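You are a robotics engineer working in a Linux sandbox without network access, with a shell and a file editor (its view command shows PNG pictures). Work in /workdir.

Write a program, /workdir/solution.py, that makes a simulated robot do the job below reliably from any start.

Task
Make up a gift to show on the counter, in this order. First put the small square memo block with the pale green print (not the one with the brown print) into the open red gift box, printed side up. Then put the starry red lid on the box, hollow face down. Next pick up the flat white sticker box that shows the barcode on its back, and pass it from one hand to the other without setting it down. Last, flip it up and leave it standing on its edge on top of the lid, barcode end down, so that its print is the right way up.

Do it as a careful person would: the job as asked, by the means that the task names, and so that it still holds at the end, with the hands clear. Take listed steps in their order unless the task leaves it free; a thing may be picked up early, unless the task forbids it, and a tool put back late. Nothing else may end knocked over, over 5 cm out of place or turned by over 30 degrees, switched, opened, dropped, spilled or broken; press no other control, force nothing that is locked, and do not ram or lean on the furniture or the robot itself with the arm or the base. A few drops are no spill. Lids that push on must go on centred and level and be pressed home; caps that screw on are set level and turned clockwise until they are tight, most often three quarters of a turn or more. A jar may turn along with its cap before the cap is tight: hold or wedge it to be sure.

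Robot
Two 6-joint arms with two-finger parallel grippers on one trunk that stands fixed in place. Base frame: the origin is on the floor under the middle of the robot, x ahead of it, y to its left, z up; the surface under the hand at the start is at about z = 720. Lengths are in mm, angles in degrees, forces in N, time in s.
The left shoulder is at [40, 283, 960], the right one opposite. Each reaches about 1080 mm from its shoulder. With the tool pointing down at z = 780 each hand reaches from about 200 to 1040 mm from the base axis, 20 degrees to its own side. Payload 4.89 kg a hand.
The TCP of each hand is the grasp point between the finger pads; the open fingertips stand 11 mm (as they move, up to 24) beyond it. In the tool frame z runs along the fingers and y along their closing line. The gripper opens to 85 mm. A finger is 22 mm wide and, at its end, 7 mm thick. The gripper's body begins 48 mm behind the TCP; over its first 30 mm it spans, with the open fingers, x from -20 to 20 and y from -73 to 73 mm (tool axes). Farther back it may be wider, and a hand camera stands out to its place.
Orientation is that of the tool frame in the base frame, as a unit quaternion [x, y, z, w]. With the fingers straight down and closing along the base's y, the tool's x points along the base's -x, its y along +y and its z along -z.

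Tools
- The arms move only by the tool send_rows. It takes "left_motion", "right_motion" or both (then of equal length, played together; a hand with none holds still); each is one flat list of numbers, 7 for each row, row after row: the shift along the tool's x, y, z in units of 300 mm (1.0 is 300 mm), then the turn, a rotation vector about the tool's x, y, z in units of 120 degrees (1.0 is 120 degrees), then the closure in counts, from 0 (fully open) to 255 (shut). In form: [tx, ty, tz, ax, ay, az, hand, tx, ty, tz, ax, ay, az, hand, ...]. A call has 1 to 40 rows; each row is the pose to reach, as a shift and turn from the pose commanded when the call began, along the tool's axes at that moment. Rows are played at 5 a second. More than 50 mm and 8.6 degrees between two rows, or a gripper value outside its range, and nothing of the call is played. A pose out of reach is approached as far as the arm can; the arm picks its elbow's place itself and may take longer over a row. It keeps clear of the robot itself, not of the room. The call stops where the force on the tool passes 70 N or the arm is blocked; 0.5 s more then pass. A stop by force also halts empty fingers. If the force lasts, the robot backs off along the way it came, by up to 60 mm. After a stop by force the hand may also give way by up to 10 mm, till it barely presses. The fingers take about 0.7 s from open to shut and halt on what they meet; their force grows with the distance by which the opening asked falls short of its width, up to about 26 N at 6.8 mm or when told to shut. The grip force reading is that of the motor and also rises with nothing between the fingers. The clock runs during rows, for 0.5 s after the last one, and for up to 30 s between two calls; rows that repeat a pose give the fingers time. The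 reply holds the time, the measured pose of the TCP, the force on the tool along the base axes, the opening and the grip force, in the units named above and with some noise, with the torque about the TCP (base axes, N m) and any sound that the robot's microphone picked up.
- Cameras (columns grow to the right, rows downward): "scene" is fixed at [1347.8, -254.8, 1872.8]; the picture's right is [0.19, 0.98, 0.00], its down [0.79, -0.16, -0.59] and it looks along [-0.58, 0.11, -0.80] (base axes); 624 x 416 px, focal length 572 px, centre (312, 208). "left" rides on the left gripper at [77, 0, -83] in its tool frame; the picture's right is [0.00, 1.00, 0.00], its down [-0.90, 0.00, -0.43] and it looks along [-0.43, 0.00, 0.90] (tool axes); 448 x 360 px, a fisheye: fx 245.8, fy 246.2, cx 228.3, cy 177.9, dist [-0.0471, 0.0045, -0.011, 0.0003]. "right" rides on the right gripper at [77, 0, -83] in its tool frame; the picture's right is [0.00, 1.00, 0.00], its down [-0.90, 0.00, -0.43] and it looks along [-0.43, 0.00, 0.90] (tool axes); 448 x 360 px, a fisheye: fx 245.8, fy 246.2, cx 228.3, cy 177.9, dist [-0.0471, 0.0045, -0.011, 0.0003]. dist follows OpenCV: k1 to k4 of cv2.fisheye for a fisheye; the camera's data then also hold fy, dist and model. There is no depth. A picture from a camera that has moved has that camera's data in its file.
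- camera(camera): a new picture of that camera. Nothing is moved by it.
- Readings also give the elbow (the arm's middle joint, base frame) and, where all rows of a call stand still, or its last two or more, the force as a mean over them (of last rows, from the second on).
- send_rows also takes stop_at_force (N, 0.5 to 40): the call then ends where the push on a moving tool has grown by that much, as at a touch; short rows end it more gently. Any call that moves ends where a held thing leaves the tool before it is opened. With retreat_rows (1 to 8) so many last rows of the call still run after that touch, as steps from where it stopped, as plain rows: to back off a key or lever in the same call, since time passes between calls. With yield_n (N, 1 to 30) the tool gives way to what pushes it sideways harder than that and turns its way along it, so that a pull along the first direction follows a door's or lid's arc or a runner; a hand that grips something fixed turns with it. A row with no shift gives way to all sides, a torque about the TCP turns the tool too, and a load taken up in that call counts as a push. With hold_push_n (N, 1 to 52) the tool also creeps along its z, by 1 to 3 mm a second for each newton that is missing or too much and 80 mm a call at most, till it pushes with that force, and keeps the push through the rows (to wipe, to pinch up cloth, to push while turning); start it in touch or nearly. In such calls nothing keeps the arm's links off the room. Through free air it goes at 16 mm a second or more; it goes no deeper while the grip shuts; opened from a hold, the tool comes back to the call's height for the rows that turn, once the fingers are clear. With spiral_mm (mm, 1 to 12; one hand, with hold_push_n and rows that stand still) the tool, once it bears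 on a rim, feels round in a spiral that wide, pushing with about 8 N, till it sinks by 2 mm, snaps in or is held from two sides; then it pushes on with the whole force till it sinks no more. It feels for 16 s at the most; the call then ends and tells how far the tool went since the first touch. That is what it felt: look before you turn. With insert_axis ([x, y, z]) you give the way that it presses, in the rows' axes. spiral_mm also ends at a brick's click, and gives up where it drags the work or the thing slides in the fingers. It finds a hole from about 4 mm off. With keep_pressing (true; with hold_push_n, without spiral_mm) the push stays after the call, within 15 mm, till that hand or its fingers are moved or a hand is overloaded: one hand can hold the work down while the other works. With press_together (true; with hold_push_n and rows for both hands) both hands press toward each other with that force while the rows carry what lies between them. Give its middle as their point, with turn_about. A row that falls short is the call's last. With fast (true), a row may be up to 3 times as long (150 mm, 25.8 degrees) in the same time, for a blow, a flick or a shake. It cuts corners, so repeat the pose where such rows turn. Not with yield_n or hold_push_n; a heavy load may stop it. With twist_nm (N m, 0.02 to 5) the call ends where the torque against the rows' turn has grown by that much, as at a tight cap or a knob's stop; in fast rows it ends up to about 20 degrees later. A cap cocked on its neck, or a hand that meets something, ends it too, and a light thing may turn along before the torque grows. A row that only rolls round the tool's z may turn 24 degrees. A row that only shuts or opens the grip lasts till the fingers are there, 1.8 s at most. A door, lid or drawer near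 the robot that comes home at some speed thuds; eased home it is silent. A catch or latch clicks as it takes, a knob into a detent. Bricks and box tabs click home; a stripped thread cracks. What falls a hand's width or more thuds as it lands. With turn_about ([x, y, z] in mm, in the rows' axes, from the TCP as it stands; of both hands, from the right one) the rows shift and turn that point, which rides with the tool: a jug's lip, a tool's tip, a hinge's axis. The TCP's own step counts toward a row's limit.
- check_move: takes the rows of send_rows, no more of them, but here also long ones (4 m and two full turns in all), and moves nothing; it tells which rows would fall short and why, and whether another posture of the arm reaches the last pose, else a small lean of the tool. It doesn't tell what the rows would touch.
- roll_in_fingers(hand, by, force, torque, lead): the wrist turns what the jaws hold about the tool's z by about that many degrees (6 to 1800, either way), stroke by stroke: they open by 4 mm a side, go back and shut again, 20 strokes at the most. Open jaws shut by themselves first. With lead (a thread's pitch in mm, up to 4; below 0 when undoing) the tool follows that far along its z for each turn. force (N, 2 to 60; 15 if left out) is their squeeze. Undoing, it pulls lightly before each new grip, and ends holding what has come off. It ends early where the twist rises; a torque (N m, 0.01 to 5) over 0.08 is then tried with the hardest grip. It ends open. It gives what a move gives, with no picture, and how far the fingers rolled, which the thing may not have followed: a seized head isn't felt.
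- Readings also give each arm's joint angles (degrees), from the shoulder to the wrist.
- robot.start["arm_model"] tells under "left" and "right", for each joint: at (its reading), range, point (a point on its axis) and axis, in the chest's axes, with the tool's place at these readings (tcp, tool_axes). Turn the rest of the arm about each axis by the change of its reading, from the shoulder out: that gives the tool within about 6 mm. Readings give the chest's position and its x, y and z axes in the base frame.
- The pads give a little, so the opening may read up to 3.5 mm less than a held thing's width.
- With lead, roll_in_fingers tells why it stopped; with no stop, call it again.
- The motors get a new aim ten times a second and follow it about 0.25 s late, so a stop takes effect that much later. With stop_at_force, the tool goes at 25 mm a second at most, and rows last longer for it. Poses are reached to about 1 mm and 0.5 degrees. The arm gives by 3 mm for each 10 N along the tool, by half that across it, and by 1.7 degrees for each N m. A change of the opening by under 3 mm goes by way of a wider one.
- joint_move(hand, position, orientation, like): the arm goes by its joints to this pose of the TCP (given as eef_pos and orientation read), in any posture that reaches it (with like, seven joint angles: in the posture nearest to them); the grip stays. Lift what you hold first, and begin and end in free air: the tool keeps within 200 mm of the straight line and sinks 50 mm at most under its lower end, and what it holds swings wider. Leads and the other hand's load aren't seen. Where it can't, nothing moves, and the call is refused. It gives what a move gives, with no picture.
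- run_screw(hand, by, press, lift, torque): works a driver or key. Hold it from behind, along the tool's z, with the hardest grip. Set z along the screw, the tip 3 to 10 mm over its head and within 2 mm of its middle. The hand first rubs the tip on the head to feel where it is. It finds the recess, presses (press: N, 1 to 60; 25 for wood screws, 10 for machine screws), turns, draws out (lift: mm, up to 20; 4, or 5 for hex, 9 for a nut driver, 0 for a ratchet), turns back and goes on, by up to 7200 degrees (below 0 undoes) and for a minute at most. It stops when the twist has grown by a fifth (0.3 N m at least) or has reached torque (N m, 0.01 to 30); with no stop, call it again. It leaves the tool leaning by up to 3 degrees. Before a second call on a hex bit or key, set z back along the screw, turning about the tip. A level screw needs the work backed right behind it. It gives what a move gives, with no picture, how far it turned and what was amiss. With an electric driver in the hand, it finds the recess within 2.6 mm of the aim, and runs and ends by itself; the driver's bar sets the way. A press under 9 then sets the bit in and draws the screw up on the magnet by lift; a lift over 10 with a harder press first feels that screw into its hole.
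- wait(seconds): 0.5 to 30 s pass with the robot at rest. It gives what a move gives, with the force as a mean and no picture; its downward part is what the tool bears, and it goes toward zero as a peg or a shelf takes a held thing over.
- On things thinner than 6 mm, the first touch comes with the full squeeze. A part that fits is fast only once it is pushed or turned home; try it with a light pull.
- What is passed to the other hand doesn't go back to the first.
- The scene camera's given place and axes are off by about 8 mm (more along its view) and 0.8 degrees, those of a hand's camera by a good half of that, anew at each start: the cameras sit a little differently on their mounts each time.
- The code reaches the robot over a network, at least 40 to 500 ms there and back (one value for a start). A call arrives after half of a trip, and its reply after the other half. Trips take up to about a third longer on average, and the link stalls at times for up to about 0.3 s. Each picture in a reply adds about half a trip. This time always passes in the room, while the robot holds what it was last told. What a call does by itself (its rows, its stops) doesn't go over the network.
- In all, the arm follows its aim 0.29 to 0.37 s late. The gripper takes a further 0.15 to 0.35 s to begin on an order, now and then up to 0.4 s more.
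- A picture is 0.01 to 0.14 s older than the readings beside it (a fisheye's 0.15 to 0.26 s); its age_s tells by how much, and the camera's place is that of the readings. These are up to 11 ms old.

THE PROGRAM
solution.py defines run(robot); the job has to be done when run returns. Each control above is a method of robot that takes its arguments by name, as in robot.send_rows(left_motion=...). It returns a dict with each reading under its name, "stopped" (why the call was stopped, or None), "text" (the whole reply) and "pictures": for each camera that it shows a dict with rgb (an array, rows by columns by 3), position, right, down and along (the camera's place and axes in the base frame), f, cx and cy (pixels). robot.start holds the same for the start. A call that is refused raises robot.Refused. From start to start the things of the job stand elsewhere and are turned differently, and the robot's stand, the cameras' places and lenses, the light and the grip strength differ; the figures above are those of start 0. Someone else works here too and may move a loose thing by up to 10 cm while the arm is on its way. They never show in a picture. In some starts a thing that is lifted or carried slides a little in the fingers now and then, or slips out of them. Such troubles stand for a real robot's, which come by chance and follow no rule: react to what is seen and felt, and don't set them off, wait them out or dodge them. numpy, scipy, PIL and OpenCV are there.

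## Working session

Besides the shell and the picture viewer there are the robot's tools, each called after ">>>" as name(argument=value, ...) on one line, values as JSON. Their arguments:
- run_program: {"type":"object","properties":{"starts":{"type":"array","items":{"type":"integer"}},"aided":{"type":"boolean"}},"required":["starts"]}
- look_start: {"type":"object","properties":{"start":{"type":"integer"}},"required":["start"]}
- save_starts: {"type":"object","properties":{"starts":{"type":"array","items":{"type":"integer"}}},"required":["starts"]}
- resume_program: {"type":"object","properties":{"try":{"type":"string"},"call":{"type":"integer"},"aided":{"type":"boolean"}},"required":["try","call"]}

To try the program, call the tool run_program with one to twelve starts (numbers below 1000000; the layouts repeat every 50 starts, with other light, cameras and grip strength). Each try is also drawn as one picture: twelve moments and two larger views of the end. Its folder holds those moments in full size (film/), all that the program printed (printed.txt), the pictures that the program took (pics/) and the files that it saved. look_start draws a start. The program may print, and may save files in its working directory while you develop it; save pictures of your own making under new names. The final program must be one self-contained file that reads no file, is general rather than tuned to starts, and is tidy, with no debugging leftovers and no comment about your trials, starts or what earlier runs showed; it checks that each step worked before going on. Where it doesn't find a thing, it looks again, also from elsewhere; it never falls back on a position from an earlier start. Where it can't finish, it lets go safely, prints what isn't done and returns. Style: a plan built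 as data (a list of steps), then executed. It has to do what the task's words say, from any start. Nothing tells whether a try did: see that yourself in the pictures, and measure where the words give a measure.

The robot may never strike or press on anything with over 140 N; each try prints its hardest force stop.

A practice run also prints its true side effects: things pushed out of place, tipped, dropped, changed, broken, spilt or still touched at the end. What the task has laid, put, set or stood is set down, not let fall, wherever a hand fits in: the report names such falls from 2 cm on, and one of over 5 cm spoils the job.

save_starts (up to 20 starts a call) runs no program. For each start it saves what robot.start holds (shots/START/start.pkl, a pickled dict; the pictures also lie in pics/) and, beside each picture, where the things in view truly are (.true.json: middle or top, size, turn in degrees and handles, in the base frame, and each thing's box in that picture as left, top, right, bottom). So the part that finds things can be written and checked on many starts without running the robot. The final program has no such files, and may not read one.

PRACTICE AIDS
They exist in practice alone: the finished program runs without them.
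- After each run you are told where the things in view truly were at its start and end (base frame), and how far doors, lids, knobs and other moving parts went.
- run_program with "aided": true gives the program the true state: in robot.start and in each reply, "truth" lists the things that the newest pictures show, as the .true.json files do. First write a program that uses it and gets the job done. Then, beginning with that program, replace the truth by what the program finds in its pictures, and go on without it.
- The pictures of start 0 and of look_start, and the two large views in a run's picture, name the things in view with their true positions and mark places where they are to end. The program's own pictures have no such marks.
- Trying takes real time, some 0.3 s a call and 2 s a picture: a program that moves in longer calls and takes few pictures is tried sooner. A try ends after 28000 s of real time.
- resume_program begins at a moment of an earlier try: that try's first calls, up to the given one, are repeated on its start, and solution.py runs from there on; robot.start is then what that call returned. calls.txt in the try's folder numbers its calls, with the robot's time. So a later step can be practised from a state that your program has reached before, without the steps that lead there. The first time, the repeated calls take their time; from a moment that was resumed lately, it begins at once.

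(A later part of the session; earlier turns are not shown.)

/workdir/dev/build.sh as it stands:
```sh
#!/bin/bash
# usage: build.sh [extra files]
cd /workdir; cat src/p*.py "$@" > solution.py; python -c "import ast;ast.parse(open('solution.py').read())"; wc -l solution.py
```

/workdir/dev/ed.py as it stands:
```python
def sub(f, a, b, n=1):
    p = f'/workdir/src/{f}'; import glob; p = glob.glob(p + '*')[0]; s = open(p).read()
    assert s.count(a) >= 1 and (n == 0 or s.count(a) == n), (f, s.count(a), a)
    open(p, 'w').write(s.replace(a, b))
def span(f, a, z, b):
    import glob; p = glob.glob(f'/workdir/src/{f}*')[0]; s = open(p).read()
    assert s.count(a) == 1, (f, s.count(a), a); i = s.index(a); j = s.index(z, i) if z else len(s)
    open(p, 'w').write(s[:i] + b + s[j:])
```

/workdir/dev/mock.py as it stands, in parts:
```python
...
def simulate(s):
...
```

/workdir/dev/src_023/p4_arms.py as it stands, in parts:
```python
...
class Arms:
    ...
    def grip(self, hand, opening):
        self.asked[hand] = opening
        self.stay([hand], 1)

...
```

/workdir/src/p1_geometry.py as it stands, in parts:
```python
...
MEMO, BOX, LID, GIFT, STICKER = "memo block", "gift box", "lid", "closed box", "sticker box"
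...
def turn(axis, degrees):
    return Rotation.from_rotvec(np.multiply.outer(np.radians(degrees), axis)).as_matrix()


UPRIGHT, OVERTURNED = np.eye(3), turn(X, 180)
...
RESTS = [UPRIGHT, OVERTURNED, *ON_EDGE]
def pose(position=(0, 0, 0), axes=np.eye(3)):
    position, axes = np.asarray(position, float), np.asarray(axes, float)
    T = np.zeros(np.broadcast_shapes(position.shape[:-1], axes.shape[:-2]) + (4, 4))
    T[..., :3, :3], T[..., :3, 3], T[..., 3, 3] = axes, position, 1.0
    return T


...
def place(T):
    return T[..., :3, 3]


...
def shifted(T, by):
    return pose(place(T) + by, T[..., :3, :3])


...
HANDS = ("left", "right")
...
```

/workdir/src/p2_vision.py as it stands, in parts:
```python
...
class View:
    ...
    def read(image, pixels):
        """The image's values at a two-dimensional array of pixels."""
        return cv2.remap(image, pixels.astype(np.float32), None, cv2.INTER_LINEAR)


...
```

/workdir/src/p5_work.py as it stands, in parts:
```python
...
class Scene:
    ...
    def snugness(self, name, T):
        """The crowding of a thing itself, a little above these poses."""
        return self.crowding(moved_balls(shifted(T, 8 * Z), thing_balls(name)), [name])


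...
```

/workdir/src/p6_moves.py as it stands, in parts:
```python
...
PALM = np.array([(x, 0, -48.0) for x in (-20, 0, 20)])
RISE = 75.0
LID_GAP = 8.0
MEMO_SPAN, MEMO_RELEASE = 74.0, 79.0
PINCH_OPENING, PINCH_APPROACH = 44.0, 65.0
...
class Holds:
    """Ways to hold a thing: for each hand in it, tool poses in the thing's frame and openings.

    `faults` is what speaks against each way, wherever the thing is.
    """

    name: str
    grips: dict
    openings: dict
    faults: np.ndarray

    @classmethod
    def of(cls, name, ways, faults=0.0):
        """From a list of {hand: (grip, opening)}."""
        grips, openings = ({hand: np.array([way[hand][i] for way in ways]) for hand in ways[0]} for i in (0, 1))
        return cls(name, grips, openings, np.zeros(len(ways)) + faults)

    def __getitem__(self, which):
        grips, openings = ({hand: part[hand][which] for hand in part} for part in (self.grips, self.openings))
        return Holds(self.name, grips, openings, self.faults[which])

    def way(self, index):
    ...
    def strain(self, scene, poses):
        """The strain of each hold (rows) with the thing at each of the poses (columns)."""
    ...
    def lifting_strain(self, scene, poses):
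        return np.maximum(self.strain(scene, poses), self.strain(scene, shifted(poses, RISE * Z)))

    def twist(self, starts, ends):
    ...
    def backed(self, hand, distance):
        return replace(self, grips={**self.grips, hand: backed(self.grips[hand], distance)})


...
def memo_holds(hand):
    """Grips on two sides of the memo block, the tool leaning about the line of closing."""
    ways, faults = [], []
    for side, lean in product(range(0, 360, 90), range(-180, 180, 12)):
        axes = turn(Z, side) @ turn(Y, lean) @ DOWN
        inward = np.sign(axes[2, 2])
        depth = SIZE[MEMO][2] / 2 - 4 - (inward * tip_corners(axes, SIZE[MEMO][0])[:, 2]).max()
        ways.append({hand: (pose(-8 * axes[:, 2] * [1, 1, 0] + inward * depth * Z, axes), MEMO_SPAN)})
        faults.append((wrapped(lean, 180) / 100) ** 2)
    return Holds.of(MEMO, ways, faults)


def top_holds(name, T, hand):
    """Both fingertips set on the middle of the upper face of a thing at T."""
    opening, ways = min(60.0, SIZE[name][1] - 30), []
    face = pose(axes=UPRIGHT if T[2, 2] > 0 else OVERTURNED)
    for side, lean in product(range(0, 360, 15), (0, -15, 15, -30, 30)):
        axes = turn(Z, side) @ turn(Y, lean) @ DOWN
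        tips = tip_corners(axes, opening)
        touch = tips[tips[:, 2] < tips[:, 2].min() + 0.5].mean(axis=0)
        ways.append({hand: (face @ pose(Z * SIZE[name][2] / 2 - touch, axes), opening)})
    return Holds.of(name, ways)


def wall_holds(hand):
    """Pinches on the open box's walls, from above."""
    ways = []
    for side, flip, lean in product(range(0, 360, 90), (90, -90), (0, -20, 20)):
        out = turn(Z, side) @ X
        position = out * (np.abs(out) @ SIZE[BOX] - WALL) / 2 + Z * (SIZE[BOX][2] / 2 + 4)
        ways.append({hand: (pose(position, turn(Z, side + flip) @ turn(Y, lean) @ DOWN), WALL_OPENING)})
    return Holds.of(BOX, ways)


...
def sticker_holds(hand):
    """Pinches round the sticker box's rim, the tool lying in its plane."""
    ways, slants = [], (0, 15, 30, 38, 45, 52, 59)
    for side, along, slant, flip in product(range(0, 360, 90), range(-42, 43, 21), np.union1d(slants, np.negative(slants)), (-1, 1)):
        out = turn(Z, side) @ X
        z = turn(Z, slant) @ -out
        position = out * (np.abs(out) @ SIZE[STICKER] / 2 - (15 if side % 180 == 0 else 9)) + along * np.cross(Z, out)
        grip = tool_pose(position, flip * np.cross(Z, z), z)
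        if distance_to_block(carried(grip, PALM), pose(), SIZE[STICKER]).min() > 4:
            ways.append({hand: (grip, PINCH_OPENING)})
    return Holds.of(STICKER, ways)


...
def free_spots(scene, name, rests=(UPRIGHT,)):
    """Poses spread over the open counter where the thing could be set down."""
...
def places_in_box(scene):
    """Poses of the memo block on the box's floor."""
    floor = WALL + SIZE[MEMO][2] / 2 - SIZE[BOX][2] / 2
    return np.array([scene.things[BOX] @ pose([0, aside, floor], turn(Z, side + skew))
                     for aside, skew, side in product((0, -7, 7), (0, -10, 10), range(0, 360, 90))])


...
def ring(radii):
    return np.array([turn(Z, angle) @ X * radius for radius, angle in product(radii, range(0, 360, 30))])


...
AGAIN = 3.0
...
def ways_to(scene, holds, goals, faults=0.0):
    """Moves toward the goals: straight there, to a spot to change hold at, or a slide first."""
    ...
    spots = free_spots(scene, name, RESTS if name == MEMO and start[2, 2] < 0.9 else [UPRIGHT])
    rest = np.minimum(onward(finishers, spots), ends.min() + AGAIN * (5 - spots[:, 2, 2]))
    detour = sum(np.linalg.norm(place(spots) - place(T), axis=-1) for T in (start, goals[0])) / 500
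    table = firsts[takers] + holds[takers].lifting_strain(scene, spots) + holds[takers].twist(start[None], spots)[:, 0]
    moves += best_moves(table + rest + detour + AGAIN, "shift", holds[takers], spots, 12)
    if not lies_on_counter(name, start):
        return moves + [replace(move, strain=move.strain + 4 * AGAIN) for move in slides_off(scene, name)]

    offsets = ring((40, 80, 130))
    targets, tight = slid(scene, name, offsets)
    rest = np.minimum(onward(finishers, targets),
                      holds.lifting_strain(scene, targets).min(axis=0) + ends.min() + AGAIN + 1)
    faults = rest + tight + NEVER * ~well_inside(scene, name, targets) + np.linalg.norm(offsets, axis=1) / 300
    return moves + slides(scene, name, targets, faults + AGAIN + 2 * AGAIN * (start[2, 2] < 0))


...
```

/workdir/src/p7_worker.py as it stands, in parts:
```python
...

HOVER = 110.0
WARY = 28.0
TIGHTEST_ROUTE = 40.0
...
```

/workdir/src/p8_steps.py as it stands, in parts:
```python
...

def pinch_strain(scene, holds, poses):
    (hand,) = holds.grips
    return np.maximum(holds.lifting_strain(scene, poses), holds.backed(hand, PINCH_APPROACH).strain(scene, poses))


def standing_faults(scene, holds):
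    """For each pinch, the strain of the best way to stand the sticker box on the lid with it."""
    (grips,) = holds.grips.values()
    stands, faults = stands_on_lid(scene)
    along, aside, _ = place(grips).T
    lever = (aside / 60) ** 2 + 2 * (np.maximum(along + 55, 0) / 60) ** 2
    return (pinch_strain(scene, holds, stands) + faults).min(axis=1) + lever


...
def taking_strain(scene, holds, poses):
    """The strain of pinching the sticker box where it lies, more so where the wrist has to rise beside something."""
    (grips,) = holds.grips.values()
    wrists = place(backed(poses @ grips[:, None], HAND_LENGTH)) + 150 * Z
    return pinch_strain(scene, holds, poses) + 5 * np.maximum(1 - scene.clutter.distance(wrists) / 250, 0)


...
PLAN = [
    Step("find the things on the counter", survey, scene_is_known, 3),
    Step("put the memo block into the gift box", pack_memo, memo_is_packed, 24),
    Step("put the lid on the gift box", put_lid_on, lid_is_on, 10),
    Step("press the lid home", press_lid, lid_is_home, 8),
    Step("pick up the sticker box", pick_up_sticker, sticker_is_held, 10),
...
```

```bash
cd /workdir; export OMP_NUM_THREADS=1 OPENBLAS_NUM_THREADS=1; cat > /tmp/t11.py <<'E'
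exec(open('/workdir/dev/mock.py').read().split("if __name__")[0])
_lay=layout
def layout(s,base=None):
    S=_lay(s,base);S.things[MEMO]=fix(S);return S
glob.glob=lambda *a:[]
PLAN[2:]=[];PLAN[1].goes=8
C={'inbox':lambda S:S.things[BOX]@pose([5,11,-17],OVERTURNED),'corner':lambda S:S.things[BOX]@pose([30,-15,-17],turn(Z,4)@OVERTURNED),'skew':lambda S:S.things[BOX]@pose([-20,2,-17],turn(Z,35)@OVERTURNED),'counter':lambda S:S.things[MEMO]@pose(axes=OVERTURNED),'edgebox':lambda S:S.things[BOX]@pose([5,35,7],turn(X,90)),'edge':lambda S:S.things[MEMO]@pose([0,0,24],turn(X,90))}
for nm in sys.argv[1].split(','):
    fix=C[nm];print(nm)
    for s in sys.argv[2:]: simulate(int(s))
E
V=1 python /tmp/t11.py counter 0
```

```text
counter
take the memo block 7.26 shift {'right': (array([ -0. ,  -1.7, -11.3]), array([0. , 0.2, 1. ]), array([ 0. ,  1. , -0.2]))} [ 639.9 -171.3  755. ] -90.53909999999995
     cnt 15 right [ 628.7 -171.2  805.3] [ 628.7 -171.2  756.7]
     cnt 15 right [ 628.7 -171.2  756.7] [ 628.7 -171.2  756.7]
     cnt 15 right [ 628.7 -171.2  760.6] [ 628.7 -171.2  851.7]
take the memo block 3.09 put {'right': (array([-0. , -3.3, 12.4]), array([ 0. ,  0.4, -0.9]), array([-0. , -0.9, -0.4]))} [760.   30.4 733. ] -87.00000000000001
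     jnt -37 right [ 729.7 -172.2  867.8] [ 752.8 -172.4  803. ]
     jnt -37 right [ 747.1 -172.4  800.4] [ 684.3 -171.8  772.5]
     jnt -17 right [ 683.  -171.8  771.9] [ 652.3 -171.5  758.3]
0 OK e558 t68 cpu13 jnt-37 clut60 cnt15 own65 thg77 link252 hand425 | mem-shiftr:7.3 mem-putr:3.1 [router0.0/135]
```

```bash
cd /workdir; export OMP_NUM_THREADS=1 OPENBLAS_NUM_THREADS=1; python - <<'E'
exec(open('/workdir/dev/ed.py').read())
sub('p6','''RISE = 75.0
''','''RISE, HOVER = 75.0, 110.0
''')
sub('p7','''HOVER = 110.0
''','')
sub('p6','''    `faults` is what speaks against each way, wherever the thing is.
''','''    `faults` is what speaks against each way, wherever the thing is. A hand arrives `approach`
    behind its grip.
''')
sub('p6','''    faults: np.ndarray

    @classmethod
    def of(cls, name, ways, faults=0.0):''','''    faults: np.ndarray
    approach: float

    @classmethod
    def of(cls, name, ways, faults=0.0, approach=0.0):''')
sub('p6','np.zeros(len(ways)) + faults)','np.zeros(len(ways)) + faults, approach)')
sub('p6','return Holds(self.name, grips, openings, self.faults[which])','return replace(self, grips=grips, openings=openings, faults=self.faults[which])')
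sub('p6','''        return np.maximum(self.strain(scene, poses), self.strain(scene, shifted(poses, RISE * Z)))
''','''        """The worst strain at the poses, above them and on the approach."""
        stages = [self.backed(hand, self.approach).strain(scene, poses) for hand in self.grips if self.approach]
        return np.max([*stages, self.strain(scene, poses), self.strain(scene, shifted(poses, RISE * Z))], axis=0)
''')
sub('p6','return Holds.of(MEMO, ways, faults)','return Holds.of(MEMO, ways, faults, HOVER)')
sub('p6','return Holds.of(name, ways)','return Holds.of(name, ways, approach=HOVER)')
sub('p6','return Holds.of(BOX, ways)','return Holds.of(BOX, ways, approach=HOVER)')
sub('p6','return Holds.of(STICKER, ways)','return Holds.of(STICKER, ways, approach=PINCH_APPROACH)')
span('p8','def pinch_strain','def standing_faults','')
sub('p8','(pinch_strain(scene, holds, stands) + faults)','(holds.lifting_strain(scene, stands) + faults)')
sub('p8','return pinch_strain(scene, holds, poses) +','return holds.lifting_strain(scene, poses) +')
sub('p6','''    offsets = ring((40, 80, 130))
''','''    offsets = np.vstack([ring((40, 80, 130)), (place(goals[0]) - place(start)) * [1, 1, 0]])
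''')
E
grep -n pinch_strain src/*.py; python /tmp/t11.py inbox,corner,skew,counter 0 9
```

```text
inbox
0 OK e558 t85 cpu29 jnt8 clut92 cnt14 own40 thg59 link242 hand350 | mem-slidel:14.0 mem-shiftr:12.5 mem-putr:0.9
9 OK e558 t85 cpu30 jnt8 clut81 cnt24 own95 thg39 link249 hand325 | mem-slidel:14.0 mem-shiftr:10.1 mem-putl:0.9
corner
0 OK e558 t86 cpu26 jnt8 clut156 cnt14 own40 thg59 link242 hand350 | mem-slider:14.7 mem-shiftr:12.8 mem-putr:0.9
9 OK e558 t82 cpu30 jnt8 clut82 cnt24 own95 thg39 link249 hand325 | mem-slider:14.7 mem-shiftr:12.2 mem-putl:0.9
skew
0 FAIL e558 t95 cpu74 jnt20 clut97 cnt112 own108 thg113 link251 hand451 | mem-slider:14.1 mem-slidel:13.4 mem-slidel:13.4 mem-slidel:13.4 mem-slidel:13.4 mem-slidel:13.4 mem-slidel:13.4 mem-slidel:13.4
9 FAIL e558 t93 cpu91 jnt40 clut83 cnt112 own108 thg113 link251 hand355 | mem-slider:14.1 mem-slidel:13.4 mem-slidel:13.4 mem-slidel:13.4 mem-slidel:13.4 mem-slidel:13.4 mem-slidel:13.4 mem-slidel:13.4
counter
0 FAIL e558 t98 cpu72 jnt12 clut87 cnt110 own108 thg119 link253 hand555 | mem-slidel:13.5 mem-slidel:13.5 mem-slidel:13.5 mem-slidel:13.5 mem-slidel:13.5 mem-slidel:13.5 mem-slidel:13.5 mem-slidel:13.5
9 OK e558 t58 cpu17 jnt10 clut38 cnt24 own73 thg54 link225 hand283 | mem-shiftr:5.0 mem-putr:0.7
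```

```bash
cd /workdir; export OMP_NUM_THREADS=1 OPENBLAS_NUM_THREADS=1; cat > /tmp/t12.py <<'E'
exec(open('/workdir/dev/off.py').read())
np.set_printoptions(suppress=True,linewidth=200,precision=1)
for s in (0,):
    S=layout(s);S.things[MEMO]=S.things[MEMO]@pose(axes=OVERTURNED);print(S.things[MEMO],S.things[BOX])
    places=places_in_box(S);f=S.snugness(MEMO,places)
    for h in HANDS:
        H=memo_holds(h)
        fi=H.lifting_strain(S,S.things[MEMO][None])[:,0]
        en=(H.lifting_strain(S,places)+f).min(1)
        ms=ways_to(S,H,places,f)
        L=lambda i:[(int(k//30*90),int(k%30*12-180)) for k in i]
        print(s,h,np.sort(fi)[:30],L(np.argsort(fi)[:24]),np.sort(en)[:30],L(np.argsort(en)[:24]),[(m.kind,round(m.strain,1),m.target[2,2].round()) for m in ms][12:16],sep='\n')
        sp=free_spots(S,MEMO,RESTS);print(len(sp),np.unique(sp[:,2,:3].round(),axis=0,return_counts=True))
        t=H.lifting_strain(S,sp);A=(fi[:,None]+t).min(0);B=(en[:,None]+t).min(0);e=abs(sp[:,2,2])<.5;print('A',np.sort(A[e])[:20],'B',np.sort(B[e])[:20],'A+B',np.sort((A+B)[e])[:10])
E
python /tmp/t12.py
```

```text
[[  0.   1.   0. 860.]
 [  1.  -0.  -0.  27.]
 [  0.   0.  -1. 731.]
 [  0.   0.   0.   1.]] [[ -0.1  -1.    0.  753. ]
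 [  1.   -0.1   0.   30. ]
 [  0.    0.    1.  750. ]
 [  0.    0.    0.    1. ]]
0
left
[  0.    0.    0.    0.1   0.4   0.4  82.5  82.6 106.6 106.6 110.6 110.8 110.8 112.3 112.7 113.6 115.  115.  115.8 115.8 116.6 116.6 116.9 116.9 117.3 117.3 118.2 118.2 119.8 124.1]
[(270, -180), (270, 168), (90, -168), (90, -180), (270, 156), (90, -156), (270, 144), (90, -144), (90, -84), (90, -96), (90, -72), (180, -96), (0, 96), (270, 132), (90, -132), (90, -120), (180, -180), (0, -180), (0, 168), (180, -168), (180, -156), (0, 156), (0, -168), (180, 168)]
[  0.4   0.4   0.4   0.4   0.6   0.6   0.6   0.6   0.6   0.6   0.6   0.6   0.6   0.6   0.6   0.6   0.6   0.6   0.6   0.6   4.6   4.6   4.6   4.6   4.6   4.6   4.6   4.6 100.5 100.5]
[(180, 0), (0, 0), (270, 0), (90, 0), (90, -12), (90, 12), (0, 12), (0, -12), (180, -12), (180, 12), (270, 12), (270, -12), (180, -24), (180, 24), (90, -24), (270, 24), (90, 24), (0, 24), (270, -24), (0, -24), (270, 36), (270, -36), (180, -36), (180, 36)]
[('shift', np.float64(19.6), np.float64(0.0)), ('shift', np.float64(19.6), np.float64(0.0)), ('shift', np.float64(20.1), np.float64(0.0)), ('shift', np.float64(20.2), np.float64(0.0))]
360 (array([[-1.,  0.,  0.],
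       [ 0., -1.,  0.],
       [ 0.,  0., -1.],
       [ 0.,  0.,  1.],
       [ 0.,  1.,  0.],
       [ 1.,  0.,  0.]]), array([66, 68, 47, 44, 66, 69]))
A [  0.5   0.7  22.1  27.8  32.   37.5  42.4  82.6  82.7  82.7  82.7  82.7  83.2  94.   95.1 101.7 101.9 102.7 103.6 104.4] B [0.7 0.7 0.7 0.7 0.8 0.9 0.9 1.  1.1 1.3 1.5 2.7 3.9 4.1 4.7 4.7 4.7 4.7 4.7 4.7] A+B [101.4 104.9 108.  110.2 111.8 112.  112.2 112.3 112.4 112.6]
0
right
[  0.    0.    0.4   0.4  82.5  82.5 106.1 106.1 110.1 110.1 110.3 112.3 112.3 112.4 112.4 112.9 112.9 113.6 113.6 113.9 113.9 114.3 114.3 118.8 118.8 119.8 120.2 120.2 121.5 121.5]
[(90, -168), (270, 168), (270, 156), (90, -156), (90, -144), (270, 144), (90, -84), (90, -96), (180, 96), (0, -96), (90, -120), (270, 132), (90, -132), (0, -132), (180, 132), (0, -144), (180, 144), (180, 156), (0, -156), (90, -180), (270, -180), (0, -168), (180, 168), (180, -180)]
[  0.4   0.4   0.4   0.4   0.6   0.6   0.6   0.6   0.6   0.6   0.6   0.6   0.6   0.6   0.6   0.6   0.6   0.6   0.6   0.6   4.6   4.6   4.6   4.6   4.6   4.6   4.6   4.6 102.  102. ]
[(0, 0), (90, 0), (270, 0), (180, 0), (90, 12), (180, 12), (270, 12), (0, 12), (90, -12), (180, -12), (270, -12), (0, -12), (90, 24), (180, 24), (90, -24), (0, 24), (180, -24), (270, 24), (270, -24), (0, -24), (270, 36), (270, -36), (180, -36), (180, 36)]
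[('shift', np.float64(19.5), np.float64(0.0)), ('shift', np.float64(19.6), np.float64(0.0)), ('shift', np.float64(19.6), np.float64(0.0)), ('shift', np.float64(19.6), np.float64(0.0))]
360 (array([[-1.,  0.,  0.],
       [ 0., -1.,  0.],
       [ 0.,  0., -1.],
       [ 0.,  0.,  1.],
       [ 0.,  1.,  0.],
       [ 1.,  0.,  0.]]), array([66, 68, 47, 44, 66, 69]))
A [ 0.4  0.4  0.4  0.4  0.5  0.5  0.5  0.6  0.6  0.7  2.7 82.6 82.6 82.6 82.6 82.6 82.6 82.8 82.8 83.8] B [0.6 0.7 0.7 0.7 0.7 0.7 0.7 0.7 0.7 0.7 0.7 0.8 0.8 0.8 0.8 0.8 0.8 0.8 0.8 0.8] A+B [ 51.8  68.8  68.9  84.7  86.3  91.  100.  100.9 102.9 103. ]
```

```bash
cd /workdir; export OMP_NUM_THREADS=1 OPENBLAS_NUM_THREADS=1; python - <<'E'
exec(open('/workdir/dev/ed.py').read())
sub('p6','faults + AGAIN + 2 * AGAIN * (start[2, 2] < 0))','faults + AGAIN + 5 * AGAIN * (start[2, 2] < 0))')
E
(python /tmp/t11.py skew,counter,edge 0 9 > /tmp/a.txt &  python /tmp/t11.py edgebox,inbox 0 4 9 > /tmp/b.txt; wait); cat /tmp/a.txt /tmp/b.txt | uniq
```

```text
skew
0 OK e558 t96 cpu39 jnt8 clut156 cnt24 own52 thg62 link239 hand340 | mem-slider:23.1 mem-shiftr:21.9 mem-shiftr:5.0 mem-putr:0.9
9 OK e558 t100 cpu41 jnt10 clut73 cnt24 own47 thg42 link231 hand331 | mem-slider:23.1 mem-shiftl:22.0 mem-shiftr:5.0 mem-putr:0.7
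counter
0 OK e558 t82 cpu18 jnt11 clut165 cnt14 own67 thg75 link212 hand328 | mem-shiftr:19.5 mem-shiftr:4.5 mem-putr:0.4
9 OK e558 t58 cpu17 jnt10 clut38 cnt24 own73 thg54 link225 hand283 | mem-shiftr:5.0 mem-putr:0.7
edge
0 OK e558 t63 cpu14 jnt10 clut111 cnt44 own57 thg78 link231 hand435 | mem-shiftl:5.4 mem-putl:0.9 [routel0.0/4]
9 OK e558 t60 cpu12 jnt8 clut88 cnt24 own57 thg46 link225 hand283 | mem-shiftr:5.2 mem-putr:0.9
edgebox
0 OK e558 t59 cpu15 jnt11 clut115 cnt44 own64 thg78 link247 hand445 | mem-shiftl:5.4 mem-putl:0.9 [routel0.0/4]
4 OK e560 t51 cpu14 jnt10 clut112 cnt44 own65 thg77 link242 hand313 | mem-shiftl:5.7 mem-putl:0.8
9 OK e558 t63 cpu14 jnt8 clut88 cnt24 own83 thg46 link225 hand283 | mem-shiftr:5.4 mem-putr:0.9
inbox
0 OK e558 t85 cpu26 jnt8 clut92 cnt14 own40 thg59 link242 hand350 | mem-slidel:23.0 mem-shiftr:12.5 mem-putr:0.9
4 OK e560 t108 cpu35 jnt14 clut65 cnt23 own57 thg45 link228 hand306 | mem-slidel:23.0 mem-shiftr:19.6 mem-shiftl:4.8 mem-putl:0.7
9 OK e558 t85 cpu27 jnt8 clut81 cnt24 own95 thg39 link249 hand325 | mem-slidel:23.0 mem-shiftr:10.1 mem-putl:0.9
```

```bash
cd /workdir; cp -r src dev/src_025; dev/build.sh dev/dbg.py dev/inject.py
```

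```text
2316 solution.py
```

>>> run_program(starts=[101,103,104,105,106,108,109,110], aided=true)

```text
start 101: the program ran to its end; ended at 813 s after 402 calls; force stops 0; side effects: none; picture: runs/025_start101/film.png
truly, at the start (base frame, mm): memo block middle [826.0, -62.0, 731.0], turned -81.0 degrees; red gift box top [878.0, 56.0, 721.0], turned 173.0 degrees; gift box lid middle [682.0, -393.0, 730.0], turned -170.0 degrees; red gift box middle [878.0, 56.0, 750.0], turned 173.0 degrees; winter sticker box middle [641.0, 230.0, 729.0], turned -90.0 degrees; shopping basket right handle middle [731.0, 503.0, 954.0], turned to 90.0 degrees (shut 90.0, open -12.0); parcel middle [910.0, -370.0, 755.0], turned -93.0 degrees; sponge middle [855.0, 370.0, 736.0]; marker pen middle [882.0, -525.0, 729.0], turned -15.0 degrees
truly, at the end (base frame, mm): gift box lid middle [880.0, 57.0, 772.0], turned 172.0 degrees; red gift box middle [879.0, 56.0, 750.0], turned 172.0 degrees; winter sticker box middle [880.0, 59.0, 856.0], turned -173.0 degrees; shopping basket right handle middle [731.0, 503.0, 954.0], turned to 90.0 degrees (shut 90.0, open -12.0); shopping basket middle [730.0, 665.0, 835.0], turned -90.0 degrees
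truly, parts that move: shopping basket right handle turns from 90 (shut) to -12 (open) degrees: 90 at the start, 90 to 90 on the way, 90 at the end; spray bottle trigger turns from 0 (shut) to 20 (open) degrees: -0 at the start, -0 to -0 on the way, -0 at the end; shopping basket left handle turns from 90 (shut) to -12 (open) degrees: 90 at the start, 90 to 90 on the way, 90 at the end; sealer arm turns from -18 (shut) to 0 (open) degrees: -18 at the start, -18 to -18 on the way, -18 at the end
stand the sticker box on the lid: injected slip
The gift is made up.

start 103: the program ran to its end; ended at 286 s after 143 calls; force stops 0; side effects: memo block tipped; memo block was dropped, not set down; memo block was let fall 15 cm into its place; picture: runs/025_start103/film.png
truly, at the start (base frame, mm): memo block middle [1000.0, 190.0, 731.0], turned 40.0 degrees; red gift box top [769.0, 86.0, 721.0], turned 160.0 degrees; gift box lid middle [908.0, -92.0, 730.0], turned 21.0 degrees; red gift box middle [769.0, 86.0, 750.0], turned 160.0 degrees; winter sticker box middle [691.0, 280.0, 729.0], turned -90.0 degrees; shopping basket right handle middle [781.0, 553.0, 954.0], turned to 90.0 degrees (shut 90.0, open -12.0); sponge middle [905.0, 420.0, 736.0]; spray bottle middle [1015.0, 425.0, 855.0], turned 0.0 degrees; shopping basket middle [780.0, 715.0, 835.0], turned -90.0 degrees
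truly, at the end (base frame, mm): memo block middle [944.0, 170.0, 755.0], turned -8.0 degrees; red gift box top [769.0, 86.0, 721.0], turned 160.0 degrees; gift box lid middle [908.0, -92.0, 730.0], turned 21.0 degrees; red gift box middle [769.0, 86.0, 750.0], turned 160.0 degrees; winter sticker box middle [691.0, 280.0, 729.0], turned -90.0 degrees; shopping basket right handle middle [781.0, 553.0, 954.0], turned to 90.0 degrees (shut 90.0, open -12.0)
truly, parts that move: shopping basket right handle turns from 90 (shut) to -12 (open) degrees: 90 at the start, 90 to 90 on the way, 90 at the end; spray bottle trigger turns from 0 (shut) to 20 (open) degrees: -0 at the start, -0 to -0 on the way, -0 at the end; shopping basket left handle turns from 90 (shut) to -12 (open) degrees: 90 at the start, 90 to 90 on the way, 90 at the end
put the memo block into the gift box: stopped in row 8 (left hand): the held thing left the tool; the commanded pose is now the measured one
put the memo block into the gift box: injected slip
put the memo block into the gift box: no way to take the memo block
put the memo block into the gift box: no way to take the memo block
put the memo block into the gift box: no way to take the memo block
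put the memo block into the gift box: no way to take the memo block
put the memo block into the gift box: no way to take the memo block
put the memo block into the gift box: no way to take the memo block
put the memo block into the gift box: no way to take the memo block
put the memo block into the gift box: no way to take the memo block
put the memo block into the gift box: no way to take the memo block
put the memo block into the gift box: no way to take the memo block
put the memo block into the gift box: no way to take the memo block
put the memo block into the gift box: no way to take the memo block
put the memo block into the gift box: no way to take the memo block
put the memo block into the gift box: no way to take the memo block
put the memo block into the gift box: no way to take the memo block
put the memo block into the gift box: no way to take the memo block
put the memo block into the gift box: no way to take the memo block
put the memo block into the gift box: no way to take the memo block
put the memo block into the gift box: no way to take the memo block
put the memo block into the gift box: no way to take the memo block
Not done: put the memo block into the gift box; put the lid on the gift box; press the lid home; pick up the sticker box; pass the sticker box to the other hand; stand the sticker box on the lid

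start 104: the program ran to its end; ended at 1057 s after 441 calls; force stops 0; side effects: memo block tipped; memo block was dropped, not set down; memo block was let fall 7 cm into its place; picture: runs/025_start104/film.png
truly, at the start (base frame, mm): memo block middle [768.0, 105.0, 731.0], turned -70.0 degrees; red gift box top [709.0, -132.0, 721.0], turned -65.0 degrees; gift box lid middle [700.0, -442.0, 730.0], turned 74.0 degrees; red gift box middle [709.0, -132.0, 750.0], turned -65.0 degrees; winter sticker box middle [641.0, 230.0, 729.0], turned -90.0 degrees; parcel middle [910.0, -370.0, 755.0], turned -93.0 degrees; shopping basket right handle middle [731.0, 503.0, 954.0], turned to 90.0 degrees (shut 90.0, open -12.0); marker pen middle [882.0, -525.0, 729.0], turned -15.0 degrees
truly, at the end (base frame, mm): memo block middle [709.0, -131.0, 735.0], turned -66.0 degrees; red gift box top [710.0, -132.0, 721.0], turned -64.0 degrees; gift box lid middle [700.0, -442.0, 730.0], turned 74.0 degrees; red gift box middle [710.0, -132.0, 750.0], turned -64.0 degrees; winter sticker box middle [641.0, 230.0, 729.0], turned -90.0 degrees; shopping basket middle [730.0, 665.0, 835.0], turned -90.0 degrees
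truly, parts that move: shopping basket right handle turns from 90 (shut) to -12 (open) degrees: 90 at the start, 90 to 90 on the way, 90 at the end; spray bottle trigger turns from 0 (shut) to 20 (open) degrees: -0 at the start, -0 to -0 on the way, -0 at the end; shopping basket left handle turns from 90 (shut) to -12 (open) degrees: 90 at the start, 90 to 90 on the way, 90 at the end
put the memo block into the gift box: the right hand missed the memo block
put the memo block into the gift box: injected slip
put the memo block into the gift box: a hand met something on its way
put the memo block into the gift box: the memo block is not where it was
put the memo block into the gift box: the memo block is not where it was
put the memo block into the gift box: a hand met something on its way
put the memo block into the gift box: the memo block is not where it was
put the memo block into the gift box: a hand met something on its way
put the memo block into the gift box: a hand met something on its way
put the memo block into the gift box: a hand met something on its way
put the memo block into the gift box: a hand met something on its way
put the memo block into the gift box: the memo block is not where it was
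put the memo block into the gift box: the memo block is not where it was
put the memo block into the gift box: the memo block is not where it was
put the memo block into the gift box: a hand met something on its way
put the memo block into the gift box: the memo block is not where it was
put the memo block into the gift box: the memo block is not where it was
put the memo block into the gift box: the memo block is not where it was
put the memo block into the gift box: a hand met something on its way
put the memo block into the gift box: a hand met something on its way
put the memo block into the gift box: a hand met something on its way
Not done: put the memo block into the gift box; put the lid on the gift box; press the lid home; pick up the sticker box; pass the sticker box to the other hand; stand the sticker box on the lid

start 105: the program ran to its end; ended at 818 s after 417 calls; force stops 0; side effects: none; picture: runs/025_start105/film.png
truly, at the start (base frame, mm): memo block middle [920.0, -58.0, 731.0], turned -110.0 degrees; red gift box top [702.0, -63.0, 721.0], turned -87.0 degrees; gift box lid middle [718.0, -303.0, 730.0], turned -30.0 degrees; red gift box middle [702.0, -63.0, 750.0], turned -87.0 degrees; winter sticker box middle [691.0, 230.0, 729.0], turned -90.0 degrees; shopping basket right handle middle [781.0, 503.0, 954.0], turned to 90.0 degrees (shut 90.0, open -12.0); spray bottle trigger middle [978.0, 375.0, 945.0], turned to -0.0 degrees (shut 0.0, open 20.0); sponge middle [905.0, 370.0, 736.0]; spray bottle middle [1015.0, 375.0, 855.0], turned 0.0 degrees
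truly, at the end (base frame, mm): gift box lid middle [702.0, -62.0, 772.0], turned -87.0 degrees; red gift box middle [702.0, -63.0, 750.0], turned -87.0 degrees; winter sticker box middle [704.0, -63.0, 856.0], turned -87.0 degrees; shopping basket right handle middle [781.0, 503.0, 954.0], turned to 90.0 degrees (shut 90.0, open -12.0)
truly, parts that move: shopping basket right handle turns from 90 (shut) to -12 (open) degrees: 90 at the start, 90 to 90 on the way, 90 at the end; spray bottle trigger turns from 0 (shut) to 20 (open) degrees: -0 at the start, -0 to -0 on the way, -0 at the end; shopping basket left handle turns from 90 (shut) to -12 (open) degrees: 90 at the start, 90 to 90 on the way, 90 at the end; sealer arm turns from -18 (shut) to 0 (open) degrees: -18 at the start, -18 to -18 on the way, -18 at the end
put the memo block into the gift box: stopped in row 10 (right hand): the held thing left the tool; the commanded pose is now the measured one
put the memo block into the gift box: stopped in row 8 (right hand): the held thing left the tool; the commanded pose is now the measured one
put the lid on the gift box: the lid slipped from between the hands
pass the sticker box to the other hand: injected slip
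The gift is made up.

start 106: the program ran to its end; ended at 1628 s after 791 calls; force stops 0; side effects: winter box on the floor; memo block was dropped, not set down; winter box was dropped, not set down; memo block was let fall 6 cm into its place; winter sticker box was let fall 92 cm into its place; picture: runs/025_start106/film.png
truly, at the start (base frame, mm): memo block middle [789.0, 192.0, 731.0], turned -28.0 degrees; red gift box top [637.0, 111.0, 721.0], turned 94.0 degrees; gift box lid middle [651.0, -222.0, 730.0], turned -105.0 degrees; red gift box middle [637.0, 111.0, 750.0], turned 94.0 degrees; winter sticker box middle [591.0, 280.0, 729.0], turned -90.0 degrees; shopping basket right handle middle [681.0, 553.0, 954.0], turned to 90.0 degrees (shut 90.0, open -12.0); spray bottle trigger middle [878.0, 425.0, 945.0], turned to -0.0 degrees (shut 0.0, open 20.0); shopping basket middle [680.0, 715.0, 835.0], turned -90.0 degrees; sponge middle [805.0, 420.0, 736.0]; parcel middle [860.0, -320.0, 755.0], turned -93.0 degrees; spray bottle middle [915.0, 425.0, 855.0], turned 0.0 degrees; shopping basket left handle middle [681.0, 877.0, 954.0], turned to 90.0 degrees (shut 90.0, open -12.0)
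truly, at the end (base frame, mm): gift box lid middle [637.0, 111.0, 772.0], turned -85.0 degrees; red gift box middle [637.0, 111.0, 750.0], turned 94.0 degrees; winter sticker box middle [484.0, -465.0, 62.0], turned 87.0 degrees; shopping basket right handle middle [681.0, 553.0, 954.0], turned to 90.0 degrees (shut 90.0, open -12.0); shopping basket middle [680.0, 715.0, 835.0], turned -90.0 degrees
truly, parts that move: shopping basket right handle turns from 90 (shut) to -12 (open) degrees: 90 at the start, 90 to 90 on the way, 90 at the end; spray bottle trigger turns from 0 (shut) to 20 (open) degrees: -0 at the start, -0 to -0 on the way, -0 at the end; shopping basket left handle turns from 90 (shut) to -12 (open) degrees: 90 at the start, 90 to 90 on the way, 90 at the end
put the memo block into the gift box: stopped in row 8 (left hand): the held thing left the tool; the commanded pose is now the measured one
put the memo block into the gift box: stopped in row 8 (left hand): the held thing left the tool; the commanded pose is now the measured one
put the memo block into the gift box: stopped in row 12 (left hand): the held thing left the tool; the commanded pose is now the measured one
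put the memo block into the gift box: stopped in row 29 (left hand): the held thing left the tool; the commanded pose is now the measured one
put the lid on the gift box: the lid slipped from between the hands
pass the sticker box to the other hand: injected slip
pass the sticker box to the other hand: the sticker box is not found
pass the sticker box to the other hand: the sticker box is not found
pass the sticker box to the other hand: the sticker box is not found
pass the sticker box to the other hand: the sticker box is not found
pass the sticker box to the other hand: the sticker box is not found
pass the sticker box to the other hand: the sticker box is not found
pass the sticker box to the other hand: the sticker box is not found
pass the sticker box to the other hand: the sticker box is not found
pass the sticker box to the other hand: the sticker box is not found
Not done: pass the sticker box to the other hand; stand the sticker box on the lid

start 108: the program ran to its end; ended at 647 s after 325 calls; force stops 0; side effects: none; picture: runs/025_start108/film.png
truly, at the start (base frame, mm): memo block middle [946.0, -33.0, 731.0], turned 100.0 degrees; red gift box top [734.0, -105.0, 721.0], turned -86.0 degrees; gift box lid middle [658.0, -421.0, 730.0], turned -61.0 degrees; red gift box middle [734.0, -105.0, 750.0], turned -86.0 degrees; winter sticker box middle [641.0, 280.0, 729.0], turned -90.0 degrees; parcel middle [910.0, -320.0, 755.0], turned -93.0 degrees; marker pen middle [882.0, -475.0, 729.0], turned -15.0 degrees
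truly, at the end (base frame, mm): gift box lid middle [734.0, -106.0, 772.0], turned -86.0 degrees; red gift box middle [735.0, -106.0, 750.0], turned -85.0 degrees; winter sticker box middle [737.0, -106.0, 856.0], turned -85.0 degrees; shopping basket right handle middle [731.0, 553.0, 954.0], turned to 90.0 degrees (shut 90.0, open -12.0)
truly, parts that move: shopping basket right handle turns from 90 (shut) to -12 (open) degrees: 90 at the start, 90 to 90 on the way, 90 at the end; spray bottle trigger turns from 0 (shut) to 20 (open) degrees: -0 at the start, -0 to -0 on the way, -0 at the end; shopping basket left handle turns from 90 (shut) to -12 (open) degrees: 90 at the start, 90 to 90 on the way, 90 at the end; sealer time dial turns from -60 (shut) to 60 (open) degrees: -60 at the start, -60 to -60 on the way, -60 at the end; sealer arm turns from -18 (shut) to 0 (open) degrees: -18 at the start, -18 to -18 on the way, -18 at the end
put the memo block into the gift box: a hand met something on its way
put the lid on the gift box: the lid slipped from between the hands
The gift is made up.

start 109: the program ran to its end; ended at 393 s after 195 calls; force stops 0; side effects: memo block tipped; memo block was dropped, not set down; winter box was dragged, not carried; memo block was let fall 6 cm into its place; picture: runs/025_start109/film.png
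truly, at the start (base frame, mm): memo block middle [808.0, -151.0, 731.0], turned 40.0 degrees; red gift box top [631.0, 47.0, 721.0], turned -168.0 degrees; gift box lid middle [662.0, -450.0, 730.0], turned 172.0 degrees; red gift box middle [631.0, 47.0, 750.0], turned -168.0 degrees; winter sticker box middle [641.0, 230.0, 729.0], turned -90.0 degrees; shopping basket right handle middle [731.0, 503.0, 954.0], turned to 90.0 degrees (shut 90.0, open -12.0); spray bottle trigger middle [928.0, 375.0, 945.0], turned to -0.0 degrees (shut 0.0, open 20.0); sponge middle [855.0, 370.0, 736.0]; parcel middle [910.0, -370.0, 755.0], turned -93.0 degrees; spray bottle middle [965.0, 375.0, 855.0], turned 0.0 degrees; marker pen middle [882.0, -525.0, 729.0], turned -15.0 degrees; pen pot middle [1000.0, -528.0, 769.0], turned -90.0 degrees
truly, at the end (base frame, mm): memo block middle [620.0, 55.0, 735.0], turned -86.0 degrees; red gift box top [631.0, 47.0, 721.0], turned -168.0 degrees; gift box lid middle [662.0, -450.0, 730.0], turned 172.0 degrees; red gift box middle [631.0, 47.0, 750.0], turned -168.0 degrees; winter sticker box middle [642.0, 357.0, 729.0], turned -93.0 degrees; shopping basket right handle middle [731.0, 503.0, 954.0], turned to 90.0 degrees (shut 90.0, open -12.0); shopping basket middle [730.0, 665.0, 835.0], turned -90.0 degrees
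truly, parts that move: shopping basket right handle turns from 90 (shut) to -12 (open) degrees: 90 at the start, 90 to 90 on the way, 90 at the end; spray bottle trigger turns from 0 (shut) to 20 (open) degrees: -0 at the start, -0 to -0 on the way, -0 at the end; shopping basket left handle turns from 90 (shut) to -12 (open) degrees: 90 at the start, 90 to 90 on the way, 90 at the end
put the memo block into the gift box: injected slip
put the memo block into the gift box: the memo block is not where it was
put the memo block into the gift box: no way to take the memo block
put the memo block into the gift box: no way to take the memo block
put the memo block into the gift box: no way to take the memo block
put the memo block into the gift box: no way to take the memo block
put the memo block into the gift box: no way to take the memo block
put the memo block into the gift box: no way to take the memo block
put the memo block into the gift box: no way to take the memo block
put the memo block into the gift box: no way to take the memo block
put the memo block into the gift box: no way to take the memo block
put the memo block into the gift box: no way to take the memo block
put the memo block into the gift box: no way to take the memo block
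put the memo block into the gift box: no way to take the memo block
put the memo block into the gift box: no way to take the memo block
put the memo block into the gift box: no way to take the memo block
put the memo block into the gift box: no way to take the memo block
Not done: put the memo block into the gift box; put the lid on the gift box; press the lid home; pick up the sticker box; pass the sticker box to the other hand; stand the sticker box on the lid

start 110: the program ran to its end; ended at 856 s after 430 calls; force stops 0; side effects: none; picture: runs/025_start110/film.png
truly, at the start (base frame, mm): memo block middle [808.0, -116.0, 731.0], turned 117.0 degrees; red gift box top [912.0, 80.0, 721.0], turned 48.0 degrees; gift box lid middle [754.0, -421.0, 730.0], turned 126.0 degrees; red gift box middle [912.0, 80.0, 750.0], turned 48.0 degrees; winter sticker box middle [691.0, 180.0, 729.0], turned -90.0 degrees; shopping basket right handle middle [781.0, 453.0, 954.0], turned to 90.0 degrees (shut 90.0, open -12.0); spray bottle trigger middle [978.0, 325.0, 945.0], turned to -0.0 degrees (shut 0.0, open 20.0)
truly, at the end (base frame, mm): gift box lid middle [887.0, 55.0, 772.0], turned 48.0 degrees; red gift box middle [887.0, 54.0, 750.0], turned 49.0 degrees; winter sticker box middle [887.0, 54.0, 856.0], turned 34.0 degrees; shopping basket right handle middle [781.0, 453.0, 954.0], turned to 90.0 degrees (shut 90.0, open -12.0)
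truly, parts that move: shopping basket right handle turns from 90 (shut) to -12 (open) degrees: 90 at the start, 90 to 90 on the way, 90 at the end; spray bottle trigger turns from 0 (shut) to 20 (open) degrees: -0 at the start, -0 to -0 on the way, -0 at the end; shopping basket left handle turns from 90 (shut) to -12 (open) degrees: 90 at the start, 90 to 90 on the way, 90 at the end
put the memo block into the gift box: a hand met something on its way
put the memo block into the gift box: injected slip
put the memo block into the gift box: stopped in row 11 (left hand): the held thing left the tool; the commanded pose is now the measured one
put the memo block into the gift box: stopped in row 8 (left hand): the held thing left the tool; the commanded pose is now the measured one
The gift is made up.
```

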